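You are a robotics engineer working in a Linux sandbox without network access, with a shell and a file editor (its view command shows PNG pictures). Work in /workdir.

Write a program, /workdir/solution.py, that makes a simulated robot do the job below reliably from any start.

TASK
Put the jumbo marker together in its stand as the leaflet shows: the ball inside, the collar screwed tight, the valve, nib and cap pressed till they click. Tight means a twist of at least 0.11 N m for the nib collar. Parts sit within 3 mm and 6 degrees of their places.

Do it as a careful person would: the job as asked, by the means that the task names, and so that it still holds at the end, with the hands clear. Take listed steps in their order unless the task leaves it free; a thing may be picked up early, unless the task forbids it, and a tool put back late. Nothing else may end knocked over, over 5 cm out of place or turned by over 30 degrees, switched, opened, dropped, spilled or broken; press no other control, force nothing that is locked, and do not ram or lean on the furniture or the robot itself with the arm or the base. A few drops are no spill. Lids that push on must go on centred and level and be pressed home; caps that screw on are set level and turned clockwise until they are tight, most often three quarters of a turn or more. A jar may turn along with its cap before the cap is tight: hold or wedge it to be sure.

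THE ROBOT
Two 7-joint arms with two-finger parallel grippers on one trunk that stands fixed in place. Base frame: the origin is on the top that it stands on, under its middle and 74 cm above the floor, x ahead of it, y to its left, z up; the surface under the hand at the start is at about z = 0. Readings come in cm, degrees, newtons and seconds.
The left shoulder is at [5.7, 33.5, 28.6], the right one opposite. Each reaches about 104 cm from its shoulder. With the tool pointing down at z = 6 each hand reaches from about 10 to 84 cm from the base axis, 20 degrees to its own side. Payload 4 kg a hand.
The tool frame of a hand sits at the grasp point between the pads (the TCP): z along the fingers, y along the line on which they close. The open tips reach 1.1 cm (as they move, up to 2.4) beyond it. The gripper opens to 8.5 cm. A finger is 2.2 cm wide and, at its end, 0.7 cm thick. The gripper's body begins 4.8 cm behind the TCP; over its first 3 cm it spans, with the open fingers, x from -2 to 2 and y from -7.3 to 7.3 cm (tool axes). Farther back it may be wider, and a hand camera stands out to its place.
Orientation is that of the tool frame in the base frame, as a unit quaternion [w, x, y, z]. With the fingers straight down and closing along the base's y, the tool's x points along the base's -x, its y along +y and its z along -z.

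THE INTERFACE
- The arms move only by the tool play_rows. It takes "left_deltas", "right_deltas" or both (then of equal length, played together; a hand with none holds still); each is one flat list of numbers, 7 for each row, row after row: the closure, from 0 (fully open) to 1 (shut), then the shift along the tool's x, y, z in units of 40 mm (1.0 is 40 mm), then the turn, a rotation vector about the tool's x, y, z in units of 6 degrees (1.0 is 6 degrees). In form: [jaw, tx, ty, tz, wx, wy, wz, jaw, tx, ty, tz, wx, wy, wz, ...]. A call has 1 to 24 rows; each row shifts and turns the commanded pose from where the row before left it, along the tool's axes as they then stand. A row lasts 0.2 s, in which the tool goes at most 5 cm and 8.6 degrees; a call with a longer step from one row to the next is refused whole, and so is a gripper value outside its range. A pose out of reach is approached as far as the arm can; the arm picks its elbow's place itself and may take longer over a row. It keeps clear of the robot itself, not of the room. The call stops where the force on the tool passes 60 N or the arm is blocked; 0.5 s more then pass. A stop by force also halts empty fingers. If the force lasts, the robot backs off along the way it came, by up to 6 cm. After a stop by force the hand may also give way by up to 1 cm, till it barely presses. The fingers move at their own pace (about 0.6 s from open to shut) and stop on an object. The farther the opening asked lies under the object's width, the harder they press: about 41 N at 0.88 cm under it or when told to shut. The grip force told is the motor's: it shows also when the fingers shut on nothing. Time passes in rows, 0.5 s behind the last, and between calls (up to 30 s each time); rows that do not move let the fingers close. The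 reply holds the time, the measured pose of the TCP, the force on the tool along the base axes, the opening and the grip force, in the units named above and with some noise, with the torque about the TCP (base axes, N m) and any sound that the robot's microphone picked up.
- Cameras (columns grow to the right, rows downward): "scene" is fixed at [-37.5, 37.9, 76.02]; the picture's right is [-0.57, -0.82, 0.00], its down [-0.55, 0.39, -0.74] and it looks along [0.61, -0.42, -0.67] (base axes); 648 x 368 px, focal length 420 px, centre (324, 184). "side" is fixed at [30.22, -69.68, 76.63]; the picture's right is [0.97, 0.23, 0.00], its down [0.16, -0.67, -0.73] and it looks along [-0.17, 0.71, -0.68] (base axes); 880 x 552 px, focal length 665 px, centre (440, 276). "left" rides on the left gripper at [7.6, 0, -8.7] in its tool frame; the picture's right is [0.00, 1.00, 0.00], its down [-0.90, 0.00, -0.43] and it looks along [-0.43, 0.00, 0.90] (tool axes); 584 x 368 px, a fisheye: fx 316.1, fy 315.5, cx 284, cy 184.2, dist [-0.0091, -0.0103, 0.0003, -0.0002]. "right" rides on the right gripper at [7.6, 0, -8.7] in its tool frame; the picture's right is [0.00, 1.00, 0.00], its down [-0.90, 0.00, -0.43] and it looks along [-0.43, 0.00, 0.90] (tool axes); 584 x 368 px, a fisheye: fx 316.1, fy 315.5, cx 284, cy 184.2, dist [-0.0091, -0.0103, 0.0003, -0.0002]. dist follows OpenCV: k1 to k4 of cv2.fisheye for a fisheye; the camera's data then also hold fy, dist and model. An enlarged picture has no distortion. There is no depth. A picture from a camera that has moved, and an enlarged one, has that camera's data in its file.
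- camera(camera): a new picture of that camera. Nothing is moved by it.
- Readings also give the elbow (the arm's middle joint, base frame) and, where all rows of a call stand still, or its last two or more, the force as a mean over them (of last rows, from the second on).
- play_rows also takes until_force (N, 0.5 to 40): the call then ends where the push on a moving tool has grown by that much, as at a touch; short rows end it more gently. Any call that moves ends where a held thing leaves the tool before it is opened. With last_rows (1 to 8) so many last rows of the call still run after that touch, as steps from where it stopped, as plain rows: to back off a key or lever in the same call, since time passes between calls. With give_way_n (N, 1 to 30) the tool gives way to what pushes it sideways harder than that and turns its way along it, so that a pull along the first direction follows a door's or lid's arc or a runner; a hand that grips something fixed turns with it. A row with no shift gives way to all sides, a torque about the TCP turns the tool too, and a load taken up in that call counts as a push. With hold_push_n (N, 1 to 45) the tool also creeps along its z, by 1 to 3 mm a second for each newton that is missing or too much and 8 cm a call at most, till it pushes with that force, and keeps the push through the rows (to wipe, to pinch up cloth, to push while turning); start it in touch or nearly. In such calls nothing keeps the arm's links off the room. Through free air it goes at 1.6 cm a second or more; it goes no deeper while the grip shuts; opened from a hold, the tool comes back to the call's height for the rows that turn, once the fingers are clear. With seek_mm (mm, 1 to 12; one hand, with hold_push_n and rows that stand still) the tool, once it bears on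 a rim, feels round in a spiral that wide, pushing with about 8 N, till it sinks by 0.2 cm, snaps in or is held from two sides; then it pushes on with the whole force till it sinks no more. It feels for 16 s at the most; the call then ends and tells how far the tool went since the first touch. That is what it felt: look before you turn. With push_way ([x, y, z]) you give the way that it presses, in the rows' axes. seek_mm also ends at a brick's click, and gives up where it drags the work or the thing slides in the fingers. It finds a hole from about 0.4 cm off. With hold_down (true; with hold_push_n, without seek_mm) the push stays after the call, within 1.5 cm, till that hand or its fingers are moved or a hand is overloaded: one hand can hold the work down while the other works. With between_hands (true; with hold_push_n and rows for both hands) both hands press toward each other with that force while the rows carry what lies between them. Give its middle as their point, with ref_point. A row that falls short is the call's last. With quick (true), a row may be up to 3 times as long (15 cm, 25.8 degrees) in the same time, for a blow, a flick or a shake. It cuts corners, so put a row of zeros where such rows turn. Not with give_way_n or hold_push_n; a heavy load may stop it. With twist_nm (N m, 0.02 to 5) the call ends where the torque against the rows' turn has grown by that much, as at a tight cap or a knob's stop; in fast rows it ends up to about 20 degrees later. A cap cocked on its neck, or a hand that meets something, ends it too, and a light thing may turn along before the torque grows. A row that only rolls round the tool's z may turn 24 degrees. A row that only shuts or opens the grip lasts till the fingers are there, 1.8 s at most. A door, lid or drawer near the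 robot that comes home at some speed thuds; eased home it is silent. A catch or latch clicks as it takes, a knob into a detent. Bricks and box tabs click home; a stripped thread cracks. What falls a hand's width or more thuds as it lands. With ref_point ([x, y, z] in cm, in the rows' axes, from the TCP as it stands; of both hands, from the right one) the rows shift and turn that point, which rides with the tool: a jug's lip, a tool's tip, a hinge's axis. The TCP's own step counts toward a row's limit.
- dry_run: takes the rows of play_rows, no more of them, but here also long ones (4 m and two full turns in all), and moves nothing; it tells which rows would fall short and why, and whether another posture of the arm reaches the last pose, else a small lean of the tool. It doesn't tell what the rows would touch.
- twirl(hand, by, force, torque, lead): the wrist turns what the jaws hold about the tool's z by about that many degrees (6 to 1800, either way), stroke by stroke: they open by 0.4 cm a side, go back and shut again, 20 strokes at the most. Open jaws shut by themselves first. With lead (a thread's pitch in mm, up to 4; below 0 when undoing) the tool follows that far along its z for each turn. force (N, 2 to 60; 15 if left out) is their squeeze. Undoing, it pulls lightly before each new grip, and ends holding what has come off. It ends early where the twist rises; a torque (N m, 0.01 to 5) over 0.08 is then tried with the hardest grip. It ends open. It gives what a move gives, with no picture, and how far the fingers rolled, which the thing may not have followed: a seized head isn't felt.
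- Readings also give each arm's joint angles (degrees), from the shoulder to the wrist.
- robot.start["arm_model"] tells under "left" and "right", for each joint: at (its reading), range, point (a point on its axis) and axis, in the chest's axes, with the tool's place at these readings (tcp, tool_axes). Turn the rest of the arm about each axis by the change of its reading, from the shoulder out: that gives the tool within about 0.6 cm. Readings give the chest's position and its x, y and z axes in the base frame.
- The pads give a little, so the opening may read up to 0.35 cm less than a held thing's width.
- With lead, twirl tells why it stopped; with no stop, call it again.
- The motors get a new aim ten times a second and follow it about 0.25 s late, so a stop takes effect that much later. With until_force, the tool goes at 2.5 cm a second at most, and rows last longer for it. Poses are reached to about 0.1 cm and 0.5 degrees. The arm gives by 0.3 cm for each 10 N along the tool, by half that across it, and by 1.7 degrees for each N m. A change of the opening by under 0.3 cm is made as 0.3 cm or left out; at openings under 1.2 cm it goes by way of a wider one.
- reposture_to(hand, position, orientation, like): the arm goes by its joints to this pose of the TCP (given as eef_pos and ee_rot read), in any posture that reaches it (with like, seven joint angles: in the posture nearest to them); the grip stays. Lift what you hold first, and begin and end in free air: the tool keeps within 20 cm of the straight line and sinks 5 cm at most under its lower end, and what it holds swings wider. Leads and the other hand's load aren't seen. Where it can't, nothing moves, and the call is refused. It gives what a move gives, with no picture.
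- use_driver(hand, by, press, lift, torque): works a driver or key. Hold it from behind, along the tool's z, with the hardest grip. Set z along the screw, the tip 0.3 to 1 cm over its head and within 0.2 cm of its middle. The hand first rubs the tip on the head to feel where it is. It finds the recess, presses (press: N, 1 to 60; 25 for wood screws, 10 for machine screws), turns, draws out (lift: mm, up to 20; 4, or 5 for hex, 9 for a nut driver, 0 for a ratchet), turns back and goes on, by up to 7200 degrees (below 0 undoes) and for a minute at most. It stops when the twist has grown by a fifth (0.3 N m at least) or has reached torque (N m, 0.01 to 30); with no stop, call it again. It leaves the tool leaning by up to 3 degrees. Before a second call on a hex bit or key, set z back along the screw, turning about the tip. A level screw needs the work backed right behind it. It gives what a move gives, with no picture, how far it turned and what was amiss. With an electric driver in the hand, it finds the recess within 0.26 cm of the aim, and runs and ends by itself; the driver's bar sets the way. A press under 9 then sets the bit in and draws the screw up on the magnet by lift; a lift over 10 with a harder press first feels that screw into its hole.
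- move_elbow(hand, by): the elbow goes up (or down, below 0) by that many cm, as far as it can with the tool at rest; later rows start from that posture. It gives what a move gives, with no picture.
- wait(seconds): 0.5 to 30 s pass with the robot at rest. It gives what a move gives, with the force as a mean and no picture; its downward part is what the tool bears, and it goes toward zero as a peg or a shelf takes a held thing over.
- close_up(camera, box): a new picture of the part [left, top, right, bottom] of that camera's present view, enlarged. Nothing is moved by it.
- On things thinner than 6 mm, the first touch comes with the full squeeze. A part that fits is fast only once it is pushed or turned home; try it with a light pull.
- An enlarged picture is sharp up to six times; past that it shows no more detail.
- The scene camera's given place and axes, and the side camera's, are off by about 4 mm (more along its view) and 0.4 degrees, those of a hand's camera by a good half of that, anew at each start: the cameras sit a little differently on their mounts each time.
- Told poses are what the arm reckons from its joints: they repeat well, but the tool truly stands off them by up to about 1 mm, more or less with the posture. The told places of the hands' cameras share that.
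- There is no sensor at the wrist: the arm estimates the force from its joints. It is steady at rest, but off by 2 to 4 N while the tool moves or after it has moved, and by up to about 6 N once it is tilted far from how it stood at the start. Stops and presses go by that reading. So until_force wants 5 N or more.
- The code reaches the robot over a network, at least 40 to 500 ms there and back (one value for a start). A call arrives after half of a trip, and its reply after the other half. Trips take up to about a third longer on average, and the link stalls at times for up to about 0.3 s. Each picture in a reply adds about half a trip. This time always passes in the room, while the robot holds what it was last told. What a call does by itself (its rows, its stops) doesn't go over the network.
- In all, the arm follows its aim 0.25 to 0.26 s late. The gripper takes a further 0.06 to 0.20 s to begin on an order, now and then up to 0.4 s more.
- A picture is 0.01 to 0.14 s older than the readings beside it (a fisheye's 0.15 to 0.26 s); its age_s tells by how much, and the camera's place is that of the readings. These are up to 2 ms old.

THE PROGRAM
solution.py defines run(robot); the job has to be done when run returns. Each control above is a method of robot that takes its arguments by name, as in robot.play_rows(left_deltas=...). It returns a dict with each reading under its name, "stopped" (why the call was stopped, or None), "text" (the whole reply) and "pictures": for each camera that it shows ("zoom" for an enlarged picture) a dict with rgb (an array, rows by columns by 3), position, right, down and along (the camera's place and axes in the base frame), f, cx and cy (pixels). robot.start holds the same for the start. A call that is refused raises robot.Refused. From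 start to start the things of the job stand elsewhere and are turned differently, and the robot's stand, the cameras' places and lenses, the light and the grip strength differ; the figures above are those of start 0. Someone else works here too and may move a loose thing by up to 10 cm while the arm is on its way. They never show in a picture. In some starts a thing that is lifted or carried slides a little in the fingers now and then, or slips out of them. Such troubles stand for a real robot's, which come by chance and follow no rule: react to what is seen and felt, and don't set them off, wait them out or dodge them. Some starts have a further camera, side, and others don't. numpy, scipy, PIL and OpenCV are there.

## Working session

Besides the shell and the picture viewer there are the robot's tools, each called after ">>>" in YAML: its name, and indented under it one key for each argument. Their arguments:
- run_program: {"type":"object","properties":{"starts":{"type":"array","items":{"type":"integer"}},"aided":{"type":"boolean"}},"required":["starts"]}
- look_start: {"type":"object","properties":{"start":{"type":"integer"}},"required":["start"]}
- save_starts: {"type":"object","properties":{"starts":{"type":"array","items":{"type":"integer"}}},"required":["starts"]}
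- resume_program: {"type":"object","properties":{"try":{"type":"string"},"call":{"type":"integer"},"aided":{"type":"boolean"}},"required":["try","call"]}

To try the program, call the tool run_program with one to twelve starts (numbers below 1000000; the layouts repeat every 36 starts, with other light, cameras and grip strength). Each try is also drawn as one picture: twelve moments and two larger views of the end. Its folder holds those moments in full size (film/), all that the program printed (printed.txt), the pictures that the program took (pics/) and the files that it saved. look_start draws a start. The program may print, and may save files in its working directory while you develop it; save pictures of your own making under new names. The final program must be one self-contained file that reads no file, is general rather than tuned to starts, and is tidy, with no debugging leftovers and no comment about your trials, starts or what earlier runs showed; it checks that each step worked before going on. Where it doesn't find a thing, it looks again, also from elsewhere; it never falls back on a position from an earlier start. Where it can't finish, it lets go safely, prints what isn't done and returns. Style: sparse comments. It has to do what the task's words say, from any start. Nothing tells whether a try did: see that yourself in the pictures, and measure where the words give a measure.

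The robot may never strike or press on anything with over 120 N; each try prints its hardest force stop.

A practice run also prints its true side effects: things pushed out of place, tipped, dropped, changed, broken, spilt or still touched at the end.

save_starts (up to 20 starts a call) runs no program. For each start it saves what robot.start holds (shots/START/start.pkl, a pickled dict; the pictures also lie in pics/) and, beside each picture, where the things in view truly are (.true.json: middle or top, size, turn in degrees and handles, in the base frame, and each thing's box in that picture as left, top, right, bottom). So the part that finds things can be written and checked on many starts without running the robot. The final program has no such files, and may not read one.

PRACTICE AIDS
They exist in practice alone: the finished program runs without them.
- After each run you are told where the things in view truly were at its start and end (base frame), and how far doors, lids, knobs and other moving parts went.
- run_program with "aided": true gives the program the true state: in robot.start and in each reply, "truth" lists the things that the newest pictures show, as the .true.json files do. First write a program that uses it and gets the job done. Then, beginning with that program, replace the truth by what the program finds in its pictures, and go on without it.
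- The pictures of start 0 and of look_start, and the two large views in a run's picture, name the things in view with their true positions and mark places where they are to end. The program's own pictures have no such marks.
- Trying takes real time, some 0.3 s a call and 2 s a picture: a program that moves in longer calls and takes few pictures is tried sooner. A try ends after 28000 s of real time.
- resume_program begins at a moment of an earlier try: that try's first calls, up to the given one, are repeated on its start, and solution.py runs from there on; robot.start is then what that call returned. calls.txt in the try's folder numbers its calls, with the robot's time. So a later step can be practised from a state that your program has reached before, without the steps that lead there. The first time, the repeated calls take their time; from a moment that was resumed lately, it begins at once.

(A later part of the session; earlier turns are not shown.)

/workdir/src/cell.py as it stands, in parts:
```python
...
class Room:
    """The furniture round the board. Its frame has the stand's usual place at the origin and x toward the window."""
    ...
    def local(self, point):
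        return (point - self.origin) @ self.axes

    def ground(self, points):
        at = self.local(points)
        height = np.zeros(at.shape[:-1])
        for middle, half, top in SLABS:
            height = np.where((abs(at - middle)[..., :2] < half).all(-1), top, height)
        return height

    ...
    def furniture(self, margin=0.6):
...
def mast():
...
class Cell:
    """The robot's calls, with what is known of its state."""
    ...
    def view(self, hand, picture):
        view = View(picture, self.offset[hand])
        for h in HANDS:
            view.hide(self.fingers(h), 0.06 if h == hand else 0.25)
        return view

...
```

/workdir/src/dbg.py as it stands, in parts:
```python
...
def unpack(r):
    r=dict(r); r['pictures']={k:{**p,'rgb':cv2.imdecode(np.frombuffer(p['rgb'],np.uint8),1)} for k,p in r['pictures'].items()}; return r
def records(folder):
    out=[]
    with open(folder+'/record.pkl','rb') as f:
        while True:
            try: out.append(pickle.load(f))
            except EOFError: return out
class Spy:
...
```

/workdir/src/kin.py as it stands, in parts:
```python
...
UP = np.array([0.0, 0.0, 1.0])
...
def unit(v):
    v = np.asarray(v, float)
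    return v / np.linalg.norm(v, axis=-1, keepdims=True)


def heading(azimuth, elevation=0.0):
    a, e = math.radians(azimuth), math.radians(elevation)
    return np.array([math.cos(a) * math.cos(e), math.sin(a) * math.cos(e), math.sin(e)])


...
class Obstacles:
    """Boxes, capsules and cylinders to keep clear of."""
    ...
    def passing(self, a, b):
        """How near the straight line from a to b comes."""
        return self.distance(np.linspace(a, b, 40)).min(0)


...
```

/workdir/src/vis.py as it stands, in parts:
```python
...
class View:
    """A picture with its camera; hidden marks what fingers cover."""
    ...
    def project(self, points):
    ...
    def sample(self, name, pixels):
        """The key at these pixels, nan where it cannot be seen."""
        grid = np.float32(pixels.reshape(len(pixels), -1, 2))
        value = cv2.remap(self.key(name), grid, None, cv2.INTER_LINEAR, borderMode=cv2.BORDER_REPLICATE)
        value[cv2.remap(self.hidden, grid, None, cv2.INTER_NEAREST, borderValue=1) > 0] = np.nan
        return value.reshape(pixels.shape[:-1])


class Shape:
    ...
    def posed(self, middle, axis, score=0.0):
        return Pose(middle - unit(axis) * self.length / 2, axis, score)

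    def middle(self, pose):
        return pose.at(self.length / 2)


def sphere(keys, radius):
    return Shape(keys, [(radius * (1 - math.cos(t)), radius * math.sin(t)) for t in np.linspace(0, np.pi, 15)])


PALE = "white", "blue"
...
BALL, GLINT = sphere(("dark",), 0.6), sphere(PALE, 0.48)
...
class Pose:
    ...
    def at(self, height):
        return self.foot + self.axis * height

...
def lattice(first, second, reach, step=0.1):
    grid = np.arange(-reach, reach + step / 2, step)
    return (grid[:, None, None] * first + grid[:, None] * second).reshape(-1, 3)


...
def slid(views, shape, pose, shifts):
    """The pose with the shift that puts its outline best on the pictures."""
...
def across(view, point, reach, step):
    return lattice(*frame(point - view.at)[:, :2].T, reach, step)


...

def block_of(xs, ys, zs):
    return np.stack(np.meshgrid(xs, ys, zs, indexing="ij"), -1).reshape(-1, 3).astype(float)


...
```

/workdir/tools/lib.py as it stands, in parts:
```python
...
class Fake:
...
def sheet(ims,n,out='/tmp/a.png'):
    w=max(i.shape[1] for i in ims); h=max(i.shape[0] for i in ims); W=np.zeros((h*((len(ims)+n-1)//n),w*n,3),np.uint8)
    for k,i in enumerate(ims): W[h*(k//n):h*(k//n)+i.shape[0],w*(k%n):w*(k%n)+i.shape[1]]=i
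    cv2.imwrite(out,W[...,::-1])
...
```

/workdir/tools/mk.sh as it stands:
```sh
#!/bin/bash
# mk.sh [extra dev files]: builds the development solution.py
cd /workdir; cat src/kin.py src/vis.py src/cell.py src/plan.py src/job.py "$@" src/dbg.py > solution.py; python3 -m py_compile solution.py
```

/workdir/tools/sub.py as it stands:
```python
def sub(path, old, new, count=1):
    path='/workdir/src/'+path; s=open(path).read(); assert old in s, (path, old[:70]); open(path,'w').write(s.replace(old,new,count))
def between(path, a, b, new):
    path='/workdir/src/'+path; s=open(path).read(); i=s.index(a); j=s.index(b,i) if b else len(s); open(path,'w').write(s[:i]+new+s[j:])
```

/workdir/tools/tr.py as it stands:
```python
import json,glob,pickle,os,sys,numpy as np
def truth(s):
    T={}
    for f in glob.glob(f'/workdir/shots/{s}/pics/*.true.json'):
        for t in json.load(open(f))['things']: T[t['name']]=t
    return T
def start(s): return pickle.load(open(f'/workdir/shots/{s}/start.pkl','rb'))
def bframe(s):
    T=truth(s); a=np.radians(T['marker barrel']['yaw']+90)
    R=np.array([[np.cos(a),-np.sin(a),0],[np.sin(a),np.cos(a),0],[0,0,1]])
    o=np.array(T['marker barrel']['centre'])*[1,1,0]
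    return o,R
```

View /tmp/a.png

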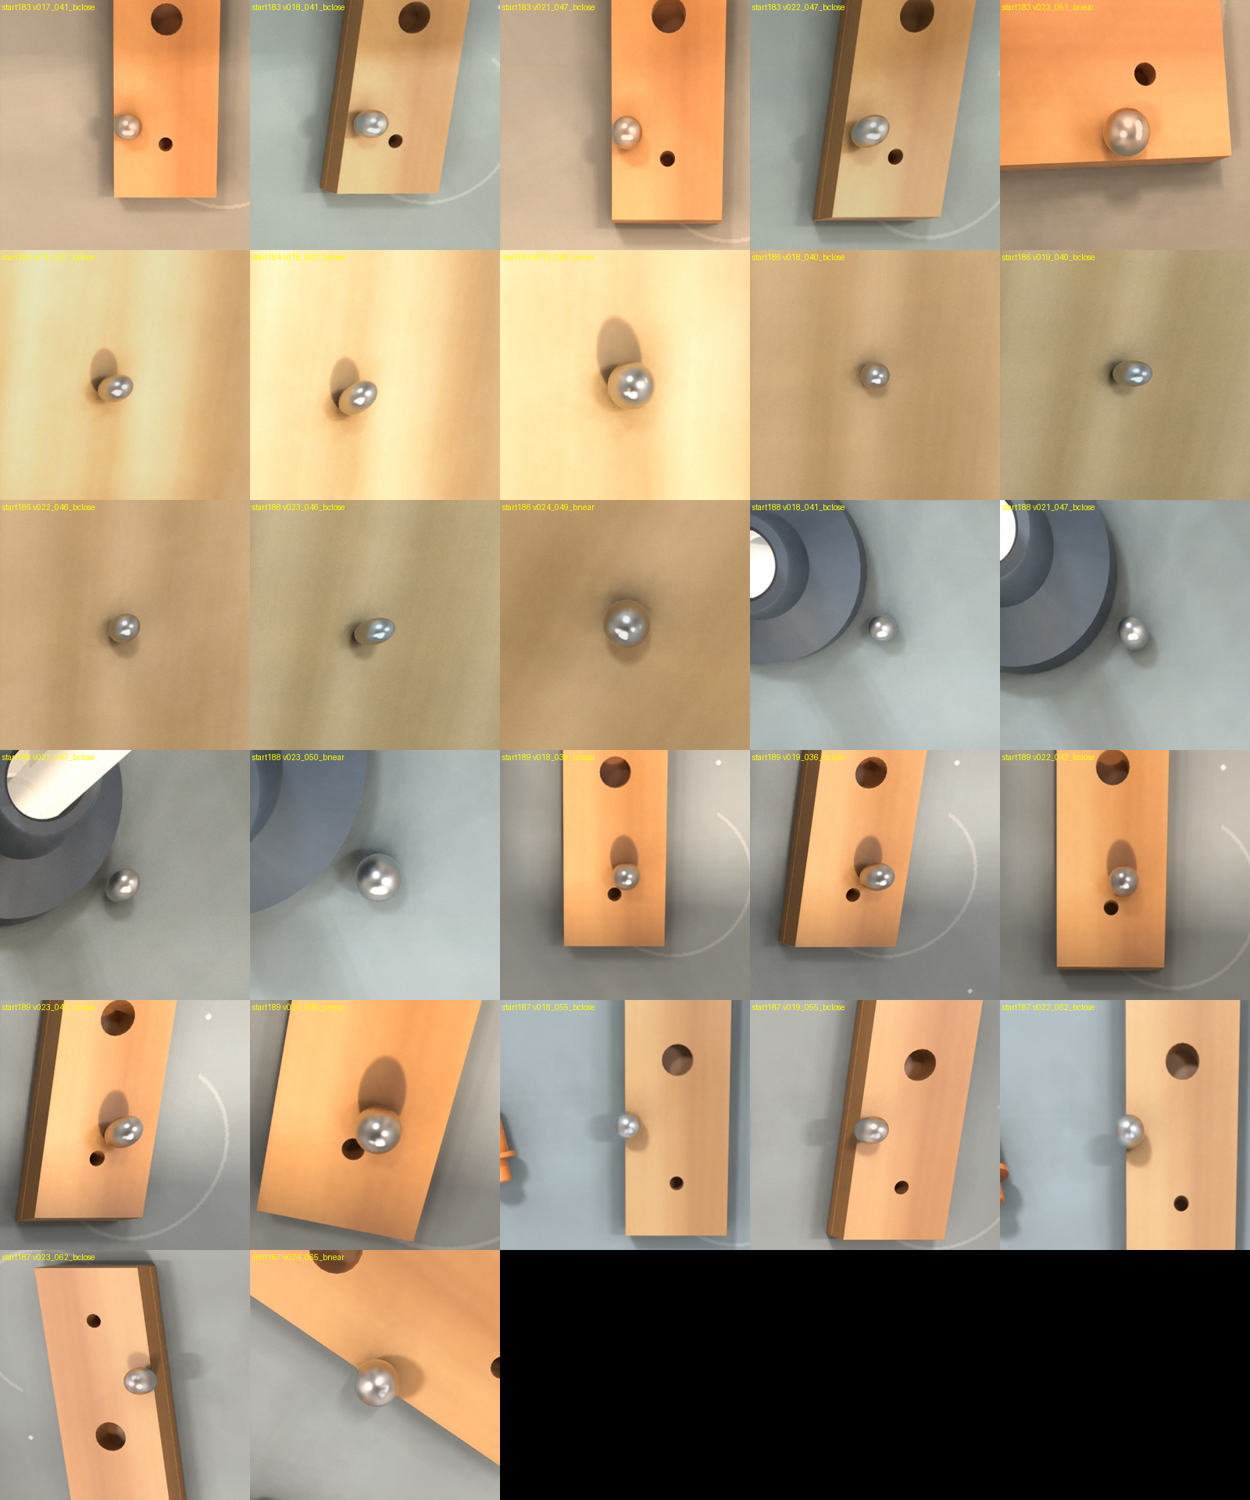

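```bash
cd /workdir && tools/mk.sh && cat > /tmp/b1.py <<'E'
exec(open('/workdir/tools/lib.py').read())
cases=[]
for s in (183,184,185,186,187,188,189):
    R=records('/workdir/runs/027_start%d'%s)
    spy=Spy(Fake(),R[:1],False); cell=Cell(spy)
    last=R[0][2]; cams=[]
    for i,(name,k,r) in enumerate(R):
        if isinstance(r,str): continue
        if 'left_eef_pos' in r: last=r
        if name=='camera':
            cell.reading=last; rr=unpack(r); h=k['camera']
            v=cell.view(h,rr['pictures'][h]); t=[t for t in rr.get('truth',[]) if t['name']=='mixing ball']
            cams.append((i,h,v,t[0]['centre'] if t else None))
    room=Room([c[2] for c in cams[:2]],Room([View(p) for p in spy.start['pictures'].values()]))
    ball=np.array([t for r in R if not isinstance(r[2],str) for t in r[2].get('truth',[]) or [] if t['name']=='mixing ball'][-1]['centre'])
    for j in (2,4): cases.append((s,j,room,{c[1]:c[2] for c in cams[j:j+2]},ball))
pickle.dump(cases,open('/workdir/data/ballcases.pkl','wb'))
ims=[]
for s,j,room,views,ball in cases:
    for v in views.values():
        u=v.project(ball).astype(int); im=np.pad(v.rgb,((300,300),(300,300),(0,0)))[u[1]+280:u[1]+321,u[0]+280:u[0]+321]
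        if im.shape[:2]==(41,41): ims.append(cv2.resize(im,(164,164),interpolation=cv2.INTER_CUBIC))
sheet(ims,8)
E
python3 /tmp/b1.py
```

```text
(no output)
```

View /tmp/a.png

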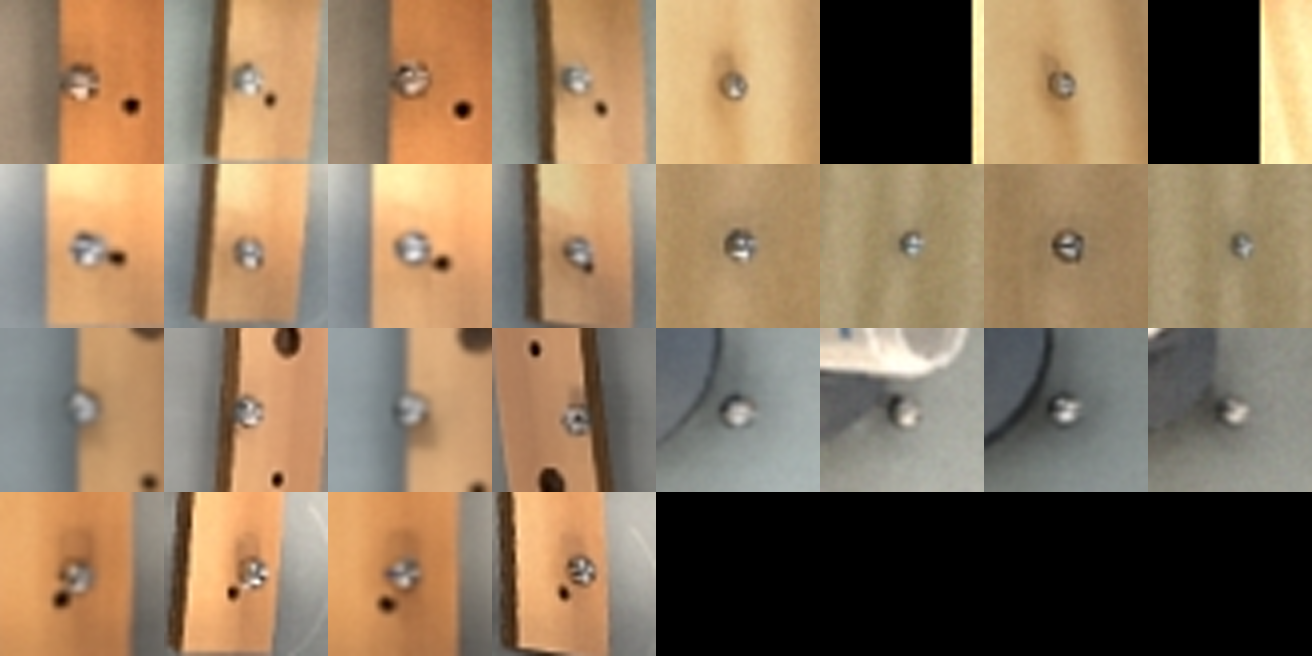

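```bash
cd /workdir && python3 - <<'E'
exec(open('/workdir/tools/lib.py').read())
R=records('/workdir/runs/027_start183')
for t in R[0][2]['truth']: print({k:v for k,v in t.items() if k not in('box','boxes')})
E
cat > /tmp/e1.py <<'E'
exec(open('/workdir/tools/sub.py').read())
sub('src/vis.py','''def block_of(xs''','''def glints(view, grid):
    """How far a pale patch of the ball's size stands out on every side, at the points of a grid where that peaks."""
    rays = unit(grid - view.at)
    inner, outer = ([view.project(grid + radius * unit(np.cross(rays, heading(a)))) for a in range(0, 360, 30)] for radius in (0.2, 0.72))
    rise = np.max([np.mean([view.sample(key, u) for u in inner], 0) - [view.sample(key, u) for u in outer] for key in PALE], 0)
    rise = np.float32(np.nan_to_num(np.sort(np.minimum(rise, 1.5), 0)[:7].mean(0)))
    return rise * (rise == cv2.dilate(rise, np.ones((9, 9))))


def block_of(xs''')
sub('src/cell.py','''(abs(at - middle)[..., :2] < half).all(-1)''','''(abs(at - middle)[..., :2] - 0.3 < half).all(-1)''')
E
python3 /tmp/e1.py; tools/mk.sh; cat > /tmp/b2.py <<'E'
exec(open('/workdir/tools/lib.py').read())
import __main__
cases=pickle.load(open('/workdir/data/ballcases.pkl','rb'))
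for s,j,room,views,ball in cases:
    grid=room.grid(); grid[...,2]=room.ground(grid)+0.7
    for h,v in views.items():
        t=time.time(); g=glints(v,grid); k=np.argsort(-g.ravel())[:60]; P=grid.reshape(-1,3)[k]; S=g.ravel()[k]
        ok=Obstacles(room.furniture(-0.5),mast()).passing(P,v.at+0*P)>0
        P,S=P[ok],S[ok]; d=np.linalg.norm(P-ball,axis=1)
        print(s,j,h,'rank',d.argmin() if d.min()<1 else None,'d %.2f'%d.min(),'score %.2f'%S[d.argmin()],S[:7],[room.local(p).round().tolist() for p in P[:2]],round(time.time()-t,2))
E
python3 /tmp/b2.py
```

```text
{'name': 'mixing ball', 'centre': [21.2, 16.7, 2.9], 'size': [1.2, 1.2, 1.2], 'yaw': -85.0, 'tilt': 0, 'foot_top_z': [2.3, 3.5]}
{'name': 'pump valve', 'centre': [22.8, -9.2, 2.1], 'size': [2.0, 2.0, 3.4], 'yaw': -24.0, 'tilt': 83, 'foot_top_z': [0.8, 3.5]}
{'name': 'nib collar', 'centre': [15.8, -6.8, 2.5], 'size': [2.8, 2.8, 4.0], 'yaw': 158.0, 'tilt': 99, 'foot_top_z': [0.3, 4.8]}
{'name': 'felt nib', 'centre': [22.5, -5.2, 1.8], 'size': [1.2, 1.2, 3.6], 'yaw': 146.0, 'tilt': 90, 'foot_top_z': [1.1, 2.5]}
{'name': 'jumbo cap', 'centre': [28.4, -21.3, 2.6], 'size': [2.8, 2.8, 4.9], 'yaw': 152.0, 'tilt': 91, 'foot_top_z': [0.8, 4.3]}
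{'name': 'gift box', 'centre': [53.4, -59.2, 36.6], 'size': [13.1, 13.1, 11.2], 'yaw': -85.0, 'tilt': 0, 'foot_top_z': [31.0, 42.2]}
{'name': 'jumbo marker leaflet', 'centre': [48.6, 9.2, 13.3], 'size': [42.0, 19.3, 26.5], 'yaw': -85.0, 'tilt': 0, 'foot_top_z': [0.0, 26.5]}
{'name': 'window handle', 'centre': [64.7, 14.3, 68.7], 'handles': [[64.0, 14.2, 64.8]], 'moves': 'turns', 'axis': [-1.0, -0.09, 0.0], 'pivot': [68.2, 14.5, 72.8], 'now': 0.0, 'shut_open': [0.0, 90.0]}
{'name': 'marker barrel', 'centre': [15.4, 1.1, 7.4], 'size': [2.6, 2.6, 11.2], 'yaw': -85.0, 'tilt': 0, 'foot_top_z': [1.8, 13.0]}Traceback (most recent call last):
  File "/tmp/e1.py", line 2, in <module>
    sub('src/vis.py','''def block_of(xs''','''def glints(view, grid):
    ~~~^^^^^^^^^^^^^^^^^^^^^^^^^^^^^^^^^^^^^^^^^^^^^^^^^^^^^^^^^^^^^^
        """How far a pale patch of the ball's size stands out on every side, at the points of a grid where that peaks."""
        ^^^^^^^^^^^^^^^^^^^^^^^^^^^^^^^^^^^^^^^^^^^^^^^^^^^^^^^^^^^^^^^^^^^^^^^^^^^^^^^^^^^^^^^^^^^^^^^^^^^^^^^^^^^^^^^^^
    ...<6 lines>...
    
    
    def block_of(xs''')
    ^^^^^^^^^^^^^^^^^^^
  File "<string>", line 2, in sub
FileNotFoundError: [Errno 2] No such file or directory: '/workdir/src/src/vis.py'
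Traceback (most recent call last):
  File "/tmp/b2.py", line 7, in <module>
    t=time.time(); g=glints(v,grid); k=np.argsort(-g.ravel())[:60]; P=grid.reshape(-1,3)[k]; S=g.ravel()[k]
                     ^^^^^^
NameError: name 'glints' is not defined
```

```bash
cd /workdir && cat tools/sub.py; sed -i "s#'src/#'#" /tmp/e1.py; python3 /tmp/e1.py; tools/mk.sh; python3 /tmp/b2.py
```

```text
def sub(path, old, new, count=1):
    path='/workdir/src/'+path; s=open(path).read(); assert old in s, (path, old[:70]); open(path,'w').write(s.replace(old,new,count))
def between(path, a, b, new):
    path='/workdir/src/'+path; s=open(path).read(); i=s.index(a); j=s.index(b,i) if b else len(s); open(path,'w').write(s[:i]+new+s[j:])
183 2 left rank 0 d 0.10 score 1.48 [1.48 1.1  1.03 1.02 0.92 0.86 0.85] [[7.0, 14.0, 3.0], [25.0, -16.0, 1.0]] 0.36
183 2 right rank 0 d 0.10 score 1.18 [1.18 1.06 1.04 1.03 0.91 0.91 0.9 ] [[7.0, 14.0, 3.0], [24.0, 17.0, 1.0]] 0.36
183 4 left rank 0 d 0.10 score 1.46 [1.46 1.15 1.02 0.97 0.94 0.92 0.9 ] [[7.0, 14.0, 3.0], [13.0, -22.0, 2.0]] 0.35
183 4 right rank 0 d 0.36 score 1.12 [1.12 0.98 0.93 0.91 0.87 0.79 0.7 ] [[6.0, 14.0, 3.0], [-2.0, -7.0, 2.0]] 0.34
184 2 left rank 24 d 0.46 score 0.35 [1.11 0.94 0.91 0.9  0.86 0.81 0.79] [[-10.0, -38.0, 1.0], [-2.0, -11.0, 2.0]] 0.39
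184 2 right rank None d 11.96 score 0.34 [0.76 0.73 0.65 0.65 0.55 0.52 0.49] [[-1.0, 6.0, 2.0], [-0.0, -9.0, 2.0]] 0.37
184 4 left rank 19 d 0.46 score 0.38 [1.06 1.03 0.96 0.89 0.84 0.83 0.8 ] [[6.0, -19.0, 2.0], [6.0, -21.0, 2.0]] 0.36
184 4 right rank None d 5.47 score 0.43 [1.43 0.94 0.85 0.8  0.76 0.75 0.72] [[-1.0, 0.0, 2.0], [29.0, -33.0, 1.0]] 0.34
185 2 left rank 0 d 0.31 score 1.27 [1.27 0.89 0.7  0.62 0.59 0.59 0.59] [[7.0, 14.0, 3.0], [24.0, -12.0, 1.0]] 0.33
185 2 right rank 0 d 0.31 score 1.11 [1.11 0.83 0.81 0.71 0.69 0.66 0.64] [[7.0, 14.0, 3.0], [6.0, 6.0, 2.0]] 0.36
185 4 left rank 0 d 0.31 score 1.14 [1.14 0.97 0.78 0.78 0.7  0.59 0.58] [[7.0, 14.0, 3.0], [-3.0, 4.0, 2.0]] 0.35
185 4 right rank 2 d 0.31 score 0.96 [1.06 0.99 0.96 0.65 0.6  0.58 0.56] [[6.0, 6.0, 2.0], [-6.0, 17.0, 2.0]] 0.32
186 2 left rank 1 d 0.46 score 0.89 [1.15 0.89 0.88 0.84 0.78 0.73 0.68] [[9.0, -20.0, 2.0], [10.0, 34.0, 1.0]] 0.36
186 2 right rank 0 d 0.81 score 1.03 [1.03 0.76 0.72 0.71 0.68 0.65 0.62] [[10.0, 34.0, 1.0], [-7.0, 15.0, 2.0]] 0.35
186 4 left rank 6 d 0.14 score 0.53 [1.17 0.94 0.87 0.6  0.55 0.54 0.53] [[9.0, -20.0, 2.0], [28.0, -19.0, 1.0]] 0.33
186 4 right rank None d 1.07 score 0.93 [0.96 0.93 0.89 0.81 0.75 0.7  0.66] [[-2.0, -10.0, 2.0], [9.0, 34.0, 1.0]] 0.35
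187 2 left rank 0 d 0.19 score 1.22 [1.22 0.99 0.9  0.8  0.74 0.72 0.7 ] [[4.0, 13.0, 3.0], [-8.0, 17.0, 2.0]] 0.34
187 2 right rank 3 d 0.14 score 0.88 [1.18 1.14 0.97 0.88 0.79 0.67 0.66] [[-8.0, 17.0, 2.0], [-6.0, 17.0, 3.0]] 0.33
187 4 left rank 0 d 0.19 score 0.93 [0.93 0.81 0.74 0.72 0.69 0.67 0.58] [[4.0, 13.0, 3.0], [28.0, -32.0, 1.0]] 0.37
187 4 right rank 9 d 0.29 score 0.64 [1.23 1.21 1.21 1.2  1.13 1.02 0.83] [[-9.0, 18.0, 1.0], [-6.0, 17.0, 3.0]] 0.35
188 2 left rank 5 d 0.19 score 0.63 [0.88 0.83 0.77 0.7  0.64 0.63 0.57] [[2.0, 26.0, 1.0], [2.0, 24.0, 2.0]] 0.35
188 2 right rank 18 d 0.17 score 0.41 [1.22 0.79 0.79 0.65 0.64 0.62 0.62] [[-10.0, 19.0, 1.0], [2.0, 26.0, 1.0]] 0.37
188 4 left rank 0 d 0.17 score 1.28 [1.28 0.97 0.89 0.84 0.83 0.81 0.81] [[3.0, 5.0, 2.0], [2.0, 26.0, 1.0]] 0.33
188 4 right rank 3 d 0.17 score 0.90 [1.26 0.98 0.92 0.9  0.9  0.75 0.64] [[-1.0, -11.0, 2.0], [-3.0, 6.0, 2.0]] 0.36
189 2 left rank 0 d 0.16 score 1.36 [1.36 1.07 0.96 0.93 0.9  0.88 0.76] [[7.0, 16.0, 3.0], [-5.0, 25.0, 1.0]] 0.34
189 2 right rank 5 d 0.42 score 0.77 [1.1  0.92 0.81 0.81 0.77 0.77 0.62] [[-6.0, -22.0, 2.0], [-17.0, -40.0, 1.0]] 0.36
189 4 left rank 0 d 0.16 score 1.41 [1.41 0.94 0.82 0.82 0.81 0.69 0.69] [[7.0, 16.0, 3.0], [-5.0, -23.0, 2.0]] 0.33
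189 4 right rank 5 d 0.45 score 0.70 [1.   0.95 0.94 0.84 0.74 0.7  0.66] [[-4.0, -34.0, 1.0], [-5.0, -39.0, 1.0]] 0.34
```

```bash
cd /workdir && cat > /tmp/b3.py <<'E'
exec(open('/workdir/tools/lib.py').read())
out=[]
for s in (183,184,185,186,187,188,189):
    R=records('/workdir/runs/027_start%d'%s)
    spy=Spy(Fake(),R[:1],False); cell=Cell(spy); last=R[0][2]; T={}
    room=Room([View(p) for p in spy.start['pictures'].values()])
    for i,(name,k,r) in enumerate(R):
        if isinstance(r,str): continue
        if 'left_eef_pos' in r: last=r
        for t in r.get('truth',[]) or []: T[t['name']]=t
        if name=='close_up':
            cell.reading=last; v=cell.view(k['camera'],unpack(r)['pictures']['zoom'])
            ball=np.array(T['mixing ball']['centre']); u=v.project(ball)
            isball=np.linalg.norm(u-v.size/2)<v.size[0]*0.15
            ray=v.axes@[*((v.size/2-v.centre)/v.focal),1]; mid=v.at+ray*(2-v.at[2])/ray[2]
            out.append((s,i,v,ball if isball else mid,isball))
pickle.dump(out,open('/workdir/data/ballclose.pkl','wb'))
print(len(out),sum(o[4] for o in out))
E
python3 /tmp/b3.py; cat > /tmp/b4.py <<'E'
exec(open('/workdir/tools/lib.py').read())
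out=pickle.load(open('/workdir/data/ballclose.pkl','rb'))
def sparkle(v,p):
    pts=across(v,p,0.4,0.04); pts=pts[np.linalg.norm(pts,axis=1)<0.42]
    w=v.sample('white',v.project(p+pts)); b=v.sample('blue',v.project(p+pts))
    return np.nanpercentile(w,98)-np.nanpercentile(w,30), np.nanmedian(b)
ims=[]
for s,i,v,near,isball in out:
    res=[]
    for sh in (GLINT,sphere(PALE+('dark',),0.55)):
        pose=slid([v],sh,sh.posed(near+UP*0.1*(sh is GLINT),UP),lattice(*np.eye(3)[:2],0.9 if isball else 3,0.1)); res.append(pose)
        m=sh.middle(pose)
        print(s,i,'BALL' if isball else '    ','%.2f'%pose.score,(m-near)[:2] if isball else '','spark %.2f blue %.2f'%sparkle(v,m),end=' | ')
    print()
E
python3 /tmp/b4.py 2>/dev/null | sort -k3,3 -s | awk '{print}' | head -130
```

```text
119 53
188 15      0.50  spark 0.94 blue 1.96 | 188 15      0.55  spark 0.56 blue 1.97 | 
185 12      0.53  spark 0.70 blue -0.15 | 185 12      0.60  spark 0.64 blue -0.15 | 
186 19      0.53  spark 0.37 blue 0.10 | 186 19      0.66  spark 1.35 blue 0.07 | 
185 13      0.54  spark 0.01 blue -0.00 | 185 13      0.61  spark 0.01 blue -0.00 | 
185 14      0.54  spark 0.04 blue 0.04 | 185 14      0.62  spark 0.03 blue 0.04 | 
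189 15      0.54  spark 1.52 blue 1.74 | 189 15      0.61  spark 0.56 blue 1.66 | 
185 11      0.56  spark 1.30 blue -0.15 | 185 11      0.60  spark 1.69 blue -0.58 | 
186 21      0.56  spark 2.56 blue 1.84 | 186 21      0.55  spark 0.60 blue 1.91 | 
189 10      0.56  spark 1.20 blue -0.11 | 189 10      0.86  spark 5.06 blue -2.61 | 
189 16      0.56  spark 0.91 blue 1.91 | 189 16      0.60  spark 0.71 blue 1.91 | 
186 18      0.57  spark 0.05 blue 0.07 | 186 18      0.62  spark 0.05 blue 0.07 | 
189 13      0.57  spark 0.02 blue -0.00 | 189 13      0.63  spark 0.01 blue -0.00 | 
184 11      0.58  spark 1.08 blue -0.19 | 184 11      0.67  spark 1.40 blue -0.27 | 
183 10      0.60  spark 0.42 blue -1.90 | 183 10      0.62  spark 0.58 blue -1.84 | 
184 13      0.60  spark 0.48 blue 1.57 | 184 13      0.64  spark 0.80 blue 1.91 | 
187 30      0.60  spark 1.10 blue 2.17 | 187 30      0.60  spark 1.01 blue 2.16 | 
188 13      0.60  spark 0.14 blue 0.06 | 188 13      0.64  spark 0.03 blue 0.06 | 
184 5      0.61  spark 1.08 blue -0.33 | 184 5      0.67  spark 0.47 blue -0.35 | 
187 20      0.61  spark 0.93 blue -0.07 | 187 20      0.55  spark 0.79 blue -0.13 | 
187 31      0.61  spark 0.66 blue 2.05 | 187 31      0.62  spark 0.65 blue 2.06 | 
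188 16      0.61  spark 0.95 blue 1.79 | 188 16      0.59  spark 0.57 blue 1.87 | 
189 14      0.61  spark 0.07 blue -0.00 | 189 14      0.63  spark 0.01 blue -0.00 | 
183 6      0.63  spark 1.09 blue -0.74 | 183 6      0.74  spark 4.40 blue -0.64 | 
185 16      0.63  spark 3.53 blue 1.84 | 185 16      0.65  spark 0.59 blue 0.19 | 
188 12      0.63  spark 1.60 blue -0.08 | 188 12      0.62  spark 2.65 blue -0.12 | 
185 5      0.64  spark 0.96 blue -0.24 | 185 5      0.67  spark 0.63 blue -0.26 | 
188 5      0.64  spark 1.45 blue -0.14 | 188 5      0.66  spark 1.10 blue -0.16 | 
188 11      0.64  spark 1.64 blue 0.10 | 188 11      0.67  spark 2.10 blue 0.02 | 
184 6      0.65  spark 0.93 blue -0.28 | 184 6      0.67  spark 1.36 blue -0.16 | 
185 15      0.65  spark 1.52 blue 2.14 | 185 15      0.65  spark 2.12 blue -0.18 | 
187 21      0.65  spark 1.32 blue -0.21 | 187 21      0.61  spark 0.70 blue -0.22 | 
189 5      0.66  spark 1.02 blue -0.40 | 189 5      0.70  spark 1.86 blue -0.23 | 
183 15      0.67  spark 2.58 blue 2.18 | 183 15      0.73  spark 1.20 blue 2.20 | 
186 10      0.67  spark 1.03 blue -0.19 | 186 10      0.73  spark 2.93 blue -0.09 | 
186 20      0.67  spark 1.15 blue 2.15 | 186 20      0.68  spark 0.83 blue 2.15 | 
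187 29      0.67  spark 0.84 blue -0.29 | 187 29      0.68  spark 2.20 blue -0.16 | 
183 13      0.68  spark 0.12 blue -0.42 | 183 13      0.68  spark 0.11 blue -0.42 | 
183 14      0.68  spark 1.04 blue -1.41 | 183 14      0.73  spark 1.00 blue -1.39 | 
184 12      0.68  spark 3.38 blue 2.59 | 184 12      0.71  spark 2.58 blue 2.58 | 
186 11      0.68  spark 2.01 blue 0.12 | 186 11      0.64  spark 1.11 blue 0.08 | 
187 25      0.68  spark 2.24 blue -1.80 | 187 25      0.65  spark 2.31 blue -1.83 | 
188 14      0.68  spark 0.33 blue -0.06 | 188 14      0.68  spark 0.06 blue -0.04 | 
183 7      0.69  spark 1.72 blue -0.05 | 183 7      0.64  spark 0.51 blue -0.10 | 
183 11      0.69  spark 1.86 blue -1.83 | 183 11      0.72  spark 0.98 blue -1.38 | 
183 16      0.69  spark 1.89 blue 1.38 | 183 16      0.70  spark 1.86 blue 1.47 | 
187 28      0.69  spark 0.26 blue -0.04 | 187 28      0.70  spark 0.47 blue -0.09 | 
188 6      0.69  spark 1.05 blue -0.24 | 188 6      0.67  spark 1.09 blue -0.20 | 
186 16      0.70  spark 1.81 blue 0.08 | 186 16      0.70  spark 1.08 blue -0.12 | 
184 10      0.71  spark 0.67 blue -1.05 | 184 10      0.72  spark 0.65 blue -1.07 | 
185 6      0.71  spark 1.52 blue -0.09 | 185 6      0.72  spark 1.53 blue 0.01 | 
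186 17      0.71  spark 1.46 blue 0.34 | 186 17      0.68  spark 1.79 blue 0.30 | 
189 6      0.71  spark 1.58 blue -0.22 | 189 6      0.67  spark 1.59 blue -0.13 | 
186 14      0.72  spark 0.31 blue -1.30 | 186 14      0.74  spark 0.27 blue -1.30 | 
186 15      0.72  spark 0.54 blue -1.01 | 186 15      0.74  spark 0.50 blue -1.01 | 
183 12      0.73  spark 1.21 blue -0.08 | 183 12      0.76  spark 1.34 blue -0.09 | 
187 26      0.73  spark 1.92 blue 0.09 | 187 26      0.70  spark 2.83 blue 0.05 | 
187 27      0.73  spark 2.35 blue -0.14 | 187 27      0.72  spark 2.56 blue -0.14 | 
188 9      0.74  spark 0.72 blue -1.31 | 188 9      0.77  spark 0.71 blue -1.32 | 
189 9      0.74  spark 2.08 blue -1.84 | 189 9      0.86  spark 6.66 blue -2.01 | 
189 11      0.74  spark 1.90 blue -0.20 | 189 11      0.80  spark 0.91 blue -0.26 | 
189 12      0.74  spark 1.72 blue -0.11 | 189 12      0.72  spark 0.50 blue -0.02 | 
185 10      0.75  spark 0.68 blue -1.26 | 185 10      0.75  spark 0.61 blue -1.23 | 
187 24      0.75  spark 0.79 blue -1.34 | 187 24      0.72  spark 0.81 blue -1.34 | 
184 9      0.77  spark 1.86 blue -2.03 | 184 9      0.75  spark 1.73 blue -2.02 | 
185 9      0.85  spark 1.08 blue -1.34 | 185 9      0.77  spark 1.15 blue -1.35 | 
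188 10      0.87  spark 1.78 blue -2.25 | 188 10      0.81  spark 1.66 blue -2.24 | 
183 8 BALL 0.87 [-0.2  0. ] spark 2.09 blue -0.74 | 183 8 BALL 0.87 [-0.1  0. ] spark 1.93 blue -0.73 | 
183 9 BALL 0.87 [-0.1  0.1] spark 1.92 blue -0.18 | 183 9 BALL 0.83 [-0.1  0.2] spark 1.91 blue -0.18 | 
183 22 BALL 0.87 [-0.1  0.1] spark 2.18 blue -0.19 | 183 22 BALL 0.87 [0. 0.] spark 1.98 blue -0.18 | 
183 40 BALL 0.87 [-0.1 -0.2] spark 2.04 blue -0.71 | 183 40 BALL 0.84 [ 0.  -0.1] spark 1.84 blue -0.72 | 
183 41 BALL 0.87 [-0.2 -0.1] spark 2.09 blue -0.15 | 183 41 BALL 0.80 [-0.2 -0.1] spark 2.30 blue -0.15 | 
183 46 BALL 0.87 [-0.1 -0.1] spark 1.98 blue -0.71 | 183 46 BALL 0.84 [-0.1 -0.1] spark 2.00 blue -0.71 | 
183 47 BALL 0.86 [-0.2  0. ] spark 2.06 blue -0.16 | 183 47 BALL 0.83 [-0.2 -0.1] spark 2.54 blue -0.15 | 
183 51 BALL 0.87 [-0.1  0. ] spark 2.01 blue -0.72 | 183 51 BALL 0.86 [ 0.  -0.1] spark 2.18 blue -0.70 | 
184 7 BALL 0.87 [ 0.1 -0.2] spark 2.58 blue -0.27 | 184 7 BALL 0.87 [ 0.2 -0.2] spark 2.64 blue -0.27 | 
184 8 BALL 0.87 [-0.1  0. ] spark 2.77 blue -0.28 | 184 8 BALL 0.86 [0.  0.2] spark 2.64 blue -0.28 | 
184 19 BALL 0.87 [-0.1  0. ] spark 2.60 blue -0.28 | 184 19 BALL 0.87 [ 0.  -0.1] spark 2.52 blue -0.27 | 
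184 37 BALL 0.75 [ 0.1 -0.5] spark 3.10 blue -0.33 | 184 37 BALL 0.82 [ 0.2 -0.3] spark 2.77 blue -0.29 | 
184 42 BALL 0.74 [ 0.2 -0.6] spark 3.32 blue -0.41 | 184 42 BALL 0.78 [ 0.2 -0.3] spark 2.81 blue -0.29 | 
184 45 BALL 0.85 [ 0.1 -0.1] spark 2.98 blue -0.30 | 184 45 BALL 0.79 [0.1 0. ] spark 2.80 blue -0.28 | 
185 7 BALL 0.87 [0.  0.2] spark 2.56 blue -0.07 | 185 7 BALL 0.87 [0.1 0.2] spark 2.59 blue -0.08 | 
185 8 BALL 0.87 [0.1 0.1] spark 2.77 blue -0.08 | 185 8 BALL 0.86 [0.1 0.3] spark 2.67 blue -0.07 | 
185 22 BALL 0.87 [ 0.  -0.1] spark 2.99 blue -0.05 | 185 22 BALL 0.87 [ 0.  -0.2] spark 2.94 blue -0.04 | 
185 41 BALL 0.87 [0.  0.1] spark 2.70 blue -0.07 | 185 41 BALL 0.87 [0.1 0.1] spark 2.66 blue -0.06 | 
185 42 BALL 0.87 [0.2 0.1] spark 2.74 blue -0.07 | 185 42 BALL 0.87 [0.2 0.2] spark 2.68 blue -0.07 | 
185 47 BALL 0.87 [0.1 0.1] spark 2.64 blue -0.08 | 185 47 BALL 0.86 [0.1 0. ] spark 2.69 blue -0.07 | 
185 48 BALL 0.87 [0.1 0. ] spark 2.94 blue -0.08 | 185 48 BALL 0.84 [0.  0.2] spark 2.76 blue -0.07 | 
185 50 BALL 0.87 [-0.1  0. ] spark 2.55 blue -0.07 | 185 50 BALL 0.87 [0. 0.] spark 2.42 blue -0.05 | 
186 12 BALL 0.87 [0. 0.] spark 2.62 blue -0.13 | 186 12 BALL 0.87 [0.1 0.1] spark 2.58 blue -0.13 | 
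186 13 BALL 0.87 [0.1 0.2] spark 2.80 blue 0.09 | 186 13 BALL 0.87 [0.2 0.4] spark 2.33 blue 0.11 | 
186 25 BALL 0.87 [ 0.  -0.2] spark 2.84 blue -0.11 | 186 25 BALL 0.87 [ 0.  -0.2] spark 2.75 blue -0.11 | 
186 39 BALL 0.83 [0. 0.] spark 2.92 blue -0.17 | 186 39 BALL 0.76 [0.1 0.2] spark 2.71 blue -0.15 | 
186 40 BALL 0.82 [0.3 0.6] spark 2.48 blue 0.10 | 186 40 BALL 0.69 [-0.2  0.1] spark 3.54 blue -0.67 | 
186 45 BALL 0.83 [0. 0.] spark 2.96 blue -0.16 | 186 45 BALL 0.69 [0.1 0.2] spark 2.85 blue -0.15 | 
186 46 BALL 0.80 [0.3 0.6] spark 2.66 blue 0.09 | 186 46 BALL 0.67 [0.1 0.1] spark 4.22 blue -0.72 | 
186 49 BALL 0.86 [-0.2  0. ] spark 2.91 blue -0.15 | 186 49 BALL 0.69 [-0.1 -0.1] spark 2.97 blue -0.15 | 
187 22 BALL 0.87 [0.1 0.1] spark 2.01 blue -0.03 | 187 22 BALL 0.87 [0.2 0.1] spark 1.92 blue -0.02 | 
187 23 BALL 0.87 [0.1 0.1] spark 2.13 blue -0.26 | 187 23 BALL 0.85 [0.  0.2] spark 2.05 blue -0.26 | 
187 38 BALL 0.87 [0.  0.1] spark 2.26 blue -0.03 | 187 38 BALL 0.87 [0. 0.] spark 2.09 blue -0.02 | 
187 54 BALL 0.82 [-0.1  0. ] spark 2.10 blue -0.02 | 187 54 BALL 0.72 [-0.1 -0.1] spark 2.00 blue -0.01 | 
187 55 BALL 0.87 [0.2 0. ] spark 2.23 blue -0.23 | 187 55 BALL 0.86 [ 0.1 -0.1] spark 2.47 blue -0.23 | 
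187 61 BALL 0.83 [-0.1  0. ] spark 2.04 blue -0.03 | 187 61 BALL 0.77 [-0.2 -0.1] spark 2.10 blue -0.02 | 
187 62 BALL 0.82 [-0.1 -0.3] spark 2.24 blue -0.24 | 187 62 BALL 0.86 [-0.1 -0.3] spark 2.42 blue -0.23 | 
187 65 BALL 0.73 [0.1 0. ] spark 2.27 blue -0.25 | 187 65 BALL 0.57 [ 0.3 -0.1] spark 2.08 blue -0.22 | 
188 7 BALL 0.87 [-0.1 -0.2] spark 2.34 blue -0.13 | 188 7 BALL 0.87 [ 0.  -0.1] spark 2.06 blue -0.10 | 
188 8 BALL 0.87 [ 0.1 -0.1] spark 2.26 blue -0.29 | 188 8 BALL 0.78 [0.1 0. ] spark 2.24 blue -0.28 | 
188 22 BALL 0.87 [-0.1 -0.1] spark 2.39 blue -0.27 | 188 22 BALL 0.87 [ 0.  -0.2] spark 2.26 blue -0.26 | 
188 41 BALL 0.70 [ 0.  -0.1] spark 2.15 blue -0.05 | 188 41 BALL 0.59 [ 0.  -0.4] spark 3.38 blue -0.01 | 
188 46 BALL 0.86 [ 0.  -0.1] spark 2.33 blue -0.07 | 188 46 BALL 0.68 [ 0.  -0.1] spark 2.35 blue -0.07 | 
188 47 BALL 0.77 [ 0.1 -0. ] spark 2.90 blue -0.22 | 188 47 BALL 0.68 [ 0.1 -0.2] spark 4.18 blue -0.18 | 
188 50 BALL 0.45 [-0.2 -0. ] spark 2.74 blue -0.04 | 188 50 BALL 0.56 [-0.3 -0.6] spark 2.38 blue -0.00 | 
189 7 BALL 0.87 [-0.2 -0.2] spark 3.43 blue -0.33 | 189 7 BALL 0.87 [-0.1 -0.2] spark 3.21 blue -0.32 | 
189 8 BALL 0.87 [-0.1  0.3] spark 3.15 blue -0.24 | 189 8 BALL 0.87 [-0.1  0.4] spark 3.12 blue -0.24 | 
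189 20 BALL 0.87 [-0.2 -0.1] spark 3.67 blue -0.30 | 189 20 BALL 0.87 [-0.1 -0.1] spark 3.38 blue -0.30 | 
189 35 BALL 0.87 [-0.1 -0.2] spark 3.28 blue -0.33 | 189 35 BALL 0.87 [ 0.  -0.2] spark 3.18 blue -0.32 | 
189 36 BALL 0.87 [-0.1  0.3] spark 3.23 blue -0.24 | 189 36 BALL 0.86 [0.  0.4] spark 3.19 blue -0.24 | 
189 41 BALL 0.87 [-0.1 -0.2] spark 3.29 blue -0.33 | 189 41 BALL 0.87 [-0.1 -0.2] spark 3.29 blue -0.33 | 
189 42 BALL 0.87 [-0.2  0.3] spark 3.02 blue -0.25 | 189 42 BALL 0.85 [-0.2  0.4] spark 3.00 blue -0.25 | 
189 45 BALL 0.87 [0. 0.] spark 3.09 blue -0.31 | 189 45 BALL 0.87 [0.1 0. ] spark 3.03 blue -0.31 | 
```

```bash
cd /workdir && cat > /tmp/b4.py <<'E'
exec(open('/workdir/tools/lib.py').read())
out=pickle.load(open('/workdir/data/ballclose.pkl','rb'))
def sparkle(v,p):
    pts=across(v,p,0.6,0.04); r=np.linalg.norm(pts,axis=1)
    w=v.sample('white',v.project(p+pts)); b=v.sample('blue',v.project(p+pts))
    return np.nanmax(w[r<0.35])-np.nanpercentile(w[(r>0.38)&(r<0.55)],90), np.nanmedian(b[r<0.4])
res={0:[],1:[]}
for s,i,v,near,isball in out:
    sh=GLINT
    for c in [near] if isball else near+lattice(*np.eye(3)[:2],2.4,1.6):
        pose=slid([v],sh,sh.posed(c+UP*0.1,UP),lattice(*np.eye(3)[:2],0.8,0.1))
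        res[int(isball)].append((pose.score,*sparkle(v,sh.middle(pose)),s,i))
B=np.array(res[1]); N=np.array(res[0]); N=N[N[:,0]>0.3]
print(B[np.argsort(B[:,1])][:10]); print(len(N)); print(N[np.argsort(-np.nan_to_num(N[:,1]))][:25])
E
python3 /tmp/b4.py 2>/dev/null
```

```text
[[  0.87   1.02  -0.13 188.     7.  ]
 [  0.87   1.11  -0.15 183.    41.  ]
 [  0.87   1.29  -0.74 183.     8.  ]
 [  0.87   1.31  -0.23 187.    55.  ]
 [  0.82   1.33  -0.24 187.    62.  ]
 [  0.45   1.33  -0.04 188.    50.  ]
 [  0.87   1.42  -0.02 187.    38.  ]
 [  0.87   1.51  -0.71 183.    40.  ]
 [  0.83   1.51  -0.02 187.    61.  ]
 [  0.86   1.54  -0.16 183.    47.  ]]
682
[[  0.7    2.1    0.09 186.    16.  ]
 [  0.74   2.1   -1.78 189.     9.  ]
 [  0.71   2.06   0.09 187.    26.  ]
 [  0.73   1.91   0.09 187.    26.  ]
 [  0.44   1.8   -2.   189.    10.  ]
 [  0.64   1.76   0.08 187.    26.  ]
 [  0.86   1.74  -2.19 188.    10.  ]
 [  0.72   1.72  -1.69 188.     9.  ]
 [  0.51   1.53  -0.12 188.    12.  ]
 [  0.58   1.4    0.09 187.    26.  ]
 [  0.33   1.31  -0.19 188.    12.  ]
 [  0.52   1.22   0.35 186.    17.  ]
 [  0.55   1.2    1.28 183.    15.  ]
 [  0.75   1.1   -1.98 184.     9.  ]
 [  0.6    1.07   0.1  188.    11.  ]
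 [  0.69   1.06  -1.81 183.    11.  ]
 [  0.46   1.03   0.35 186.    17.  ]
 [  0.66   1.02   0.35 186.    17.  ]
 [  0.7    0.94  -0.14 187.    27.  ]
 [  0.55   0.92  -0.14 186.    16.  ]
 [  0.86   0.88  -2.31 188.    10.  ]
 [  0.7    0.87  -1.97 184.     9.  ]
 [  0.52   0.86  -0.14 187.    27.  ]
 [  0.74   0.86  -0.11 189.    12.  ]
 [  0.46   0.85   0.01 188.    11.  ]]
```

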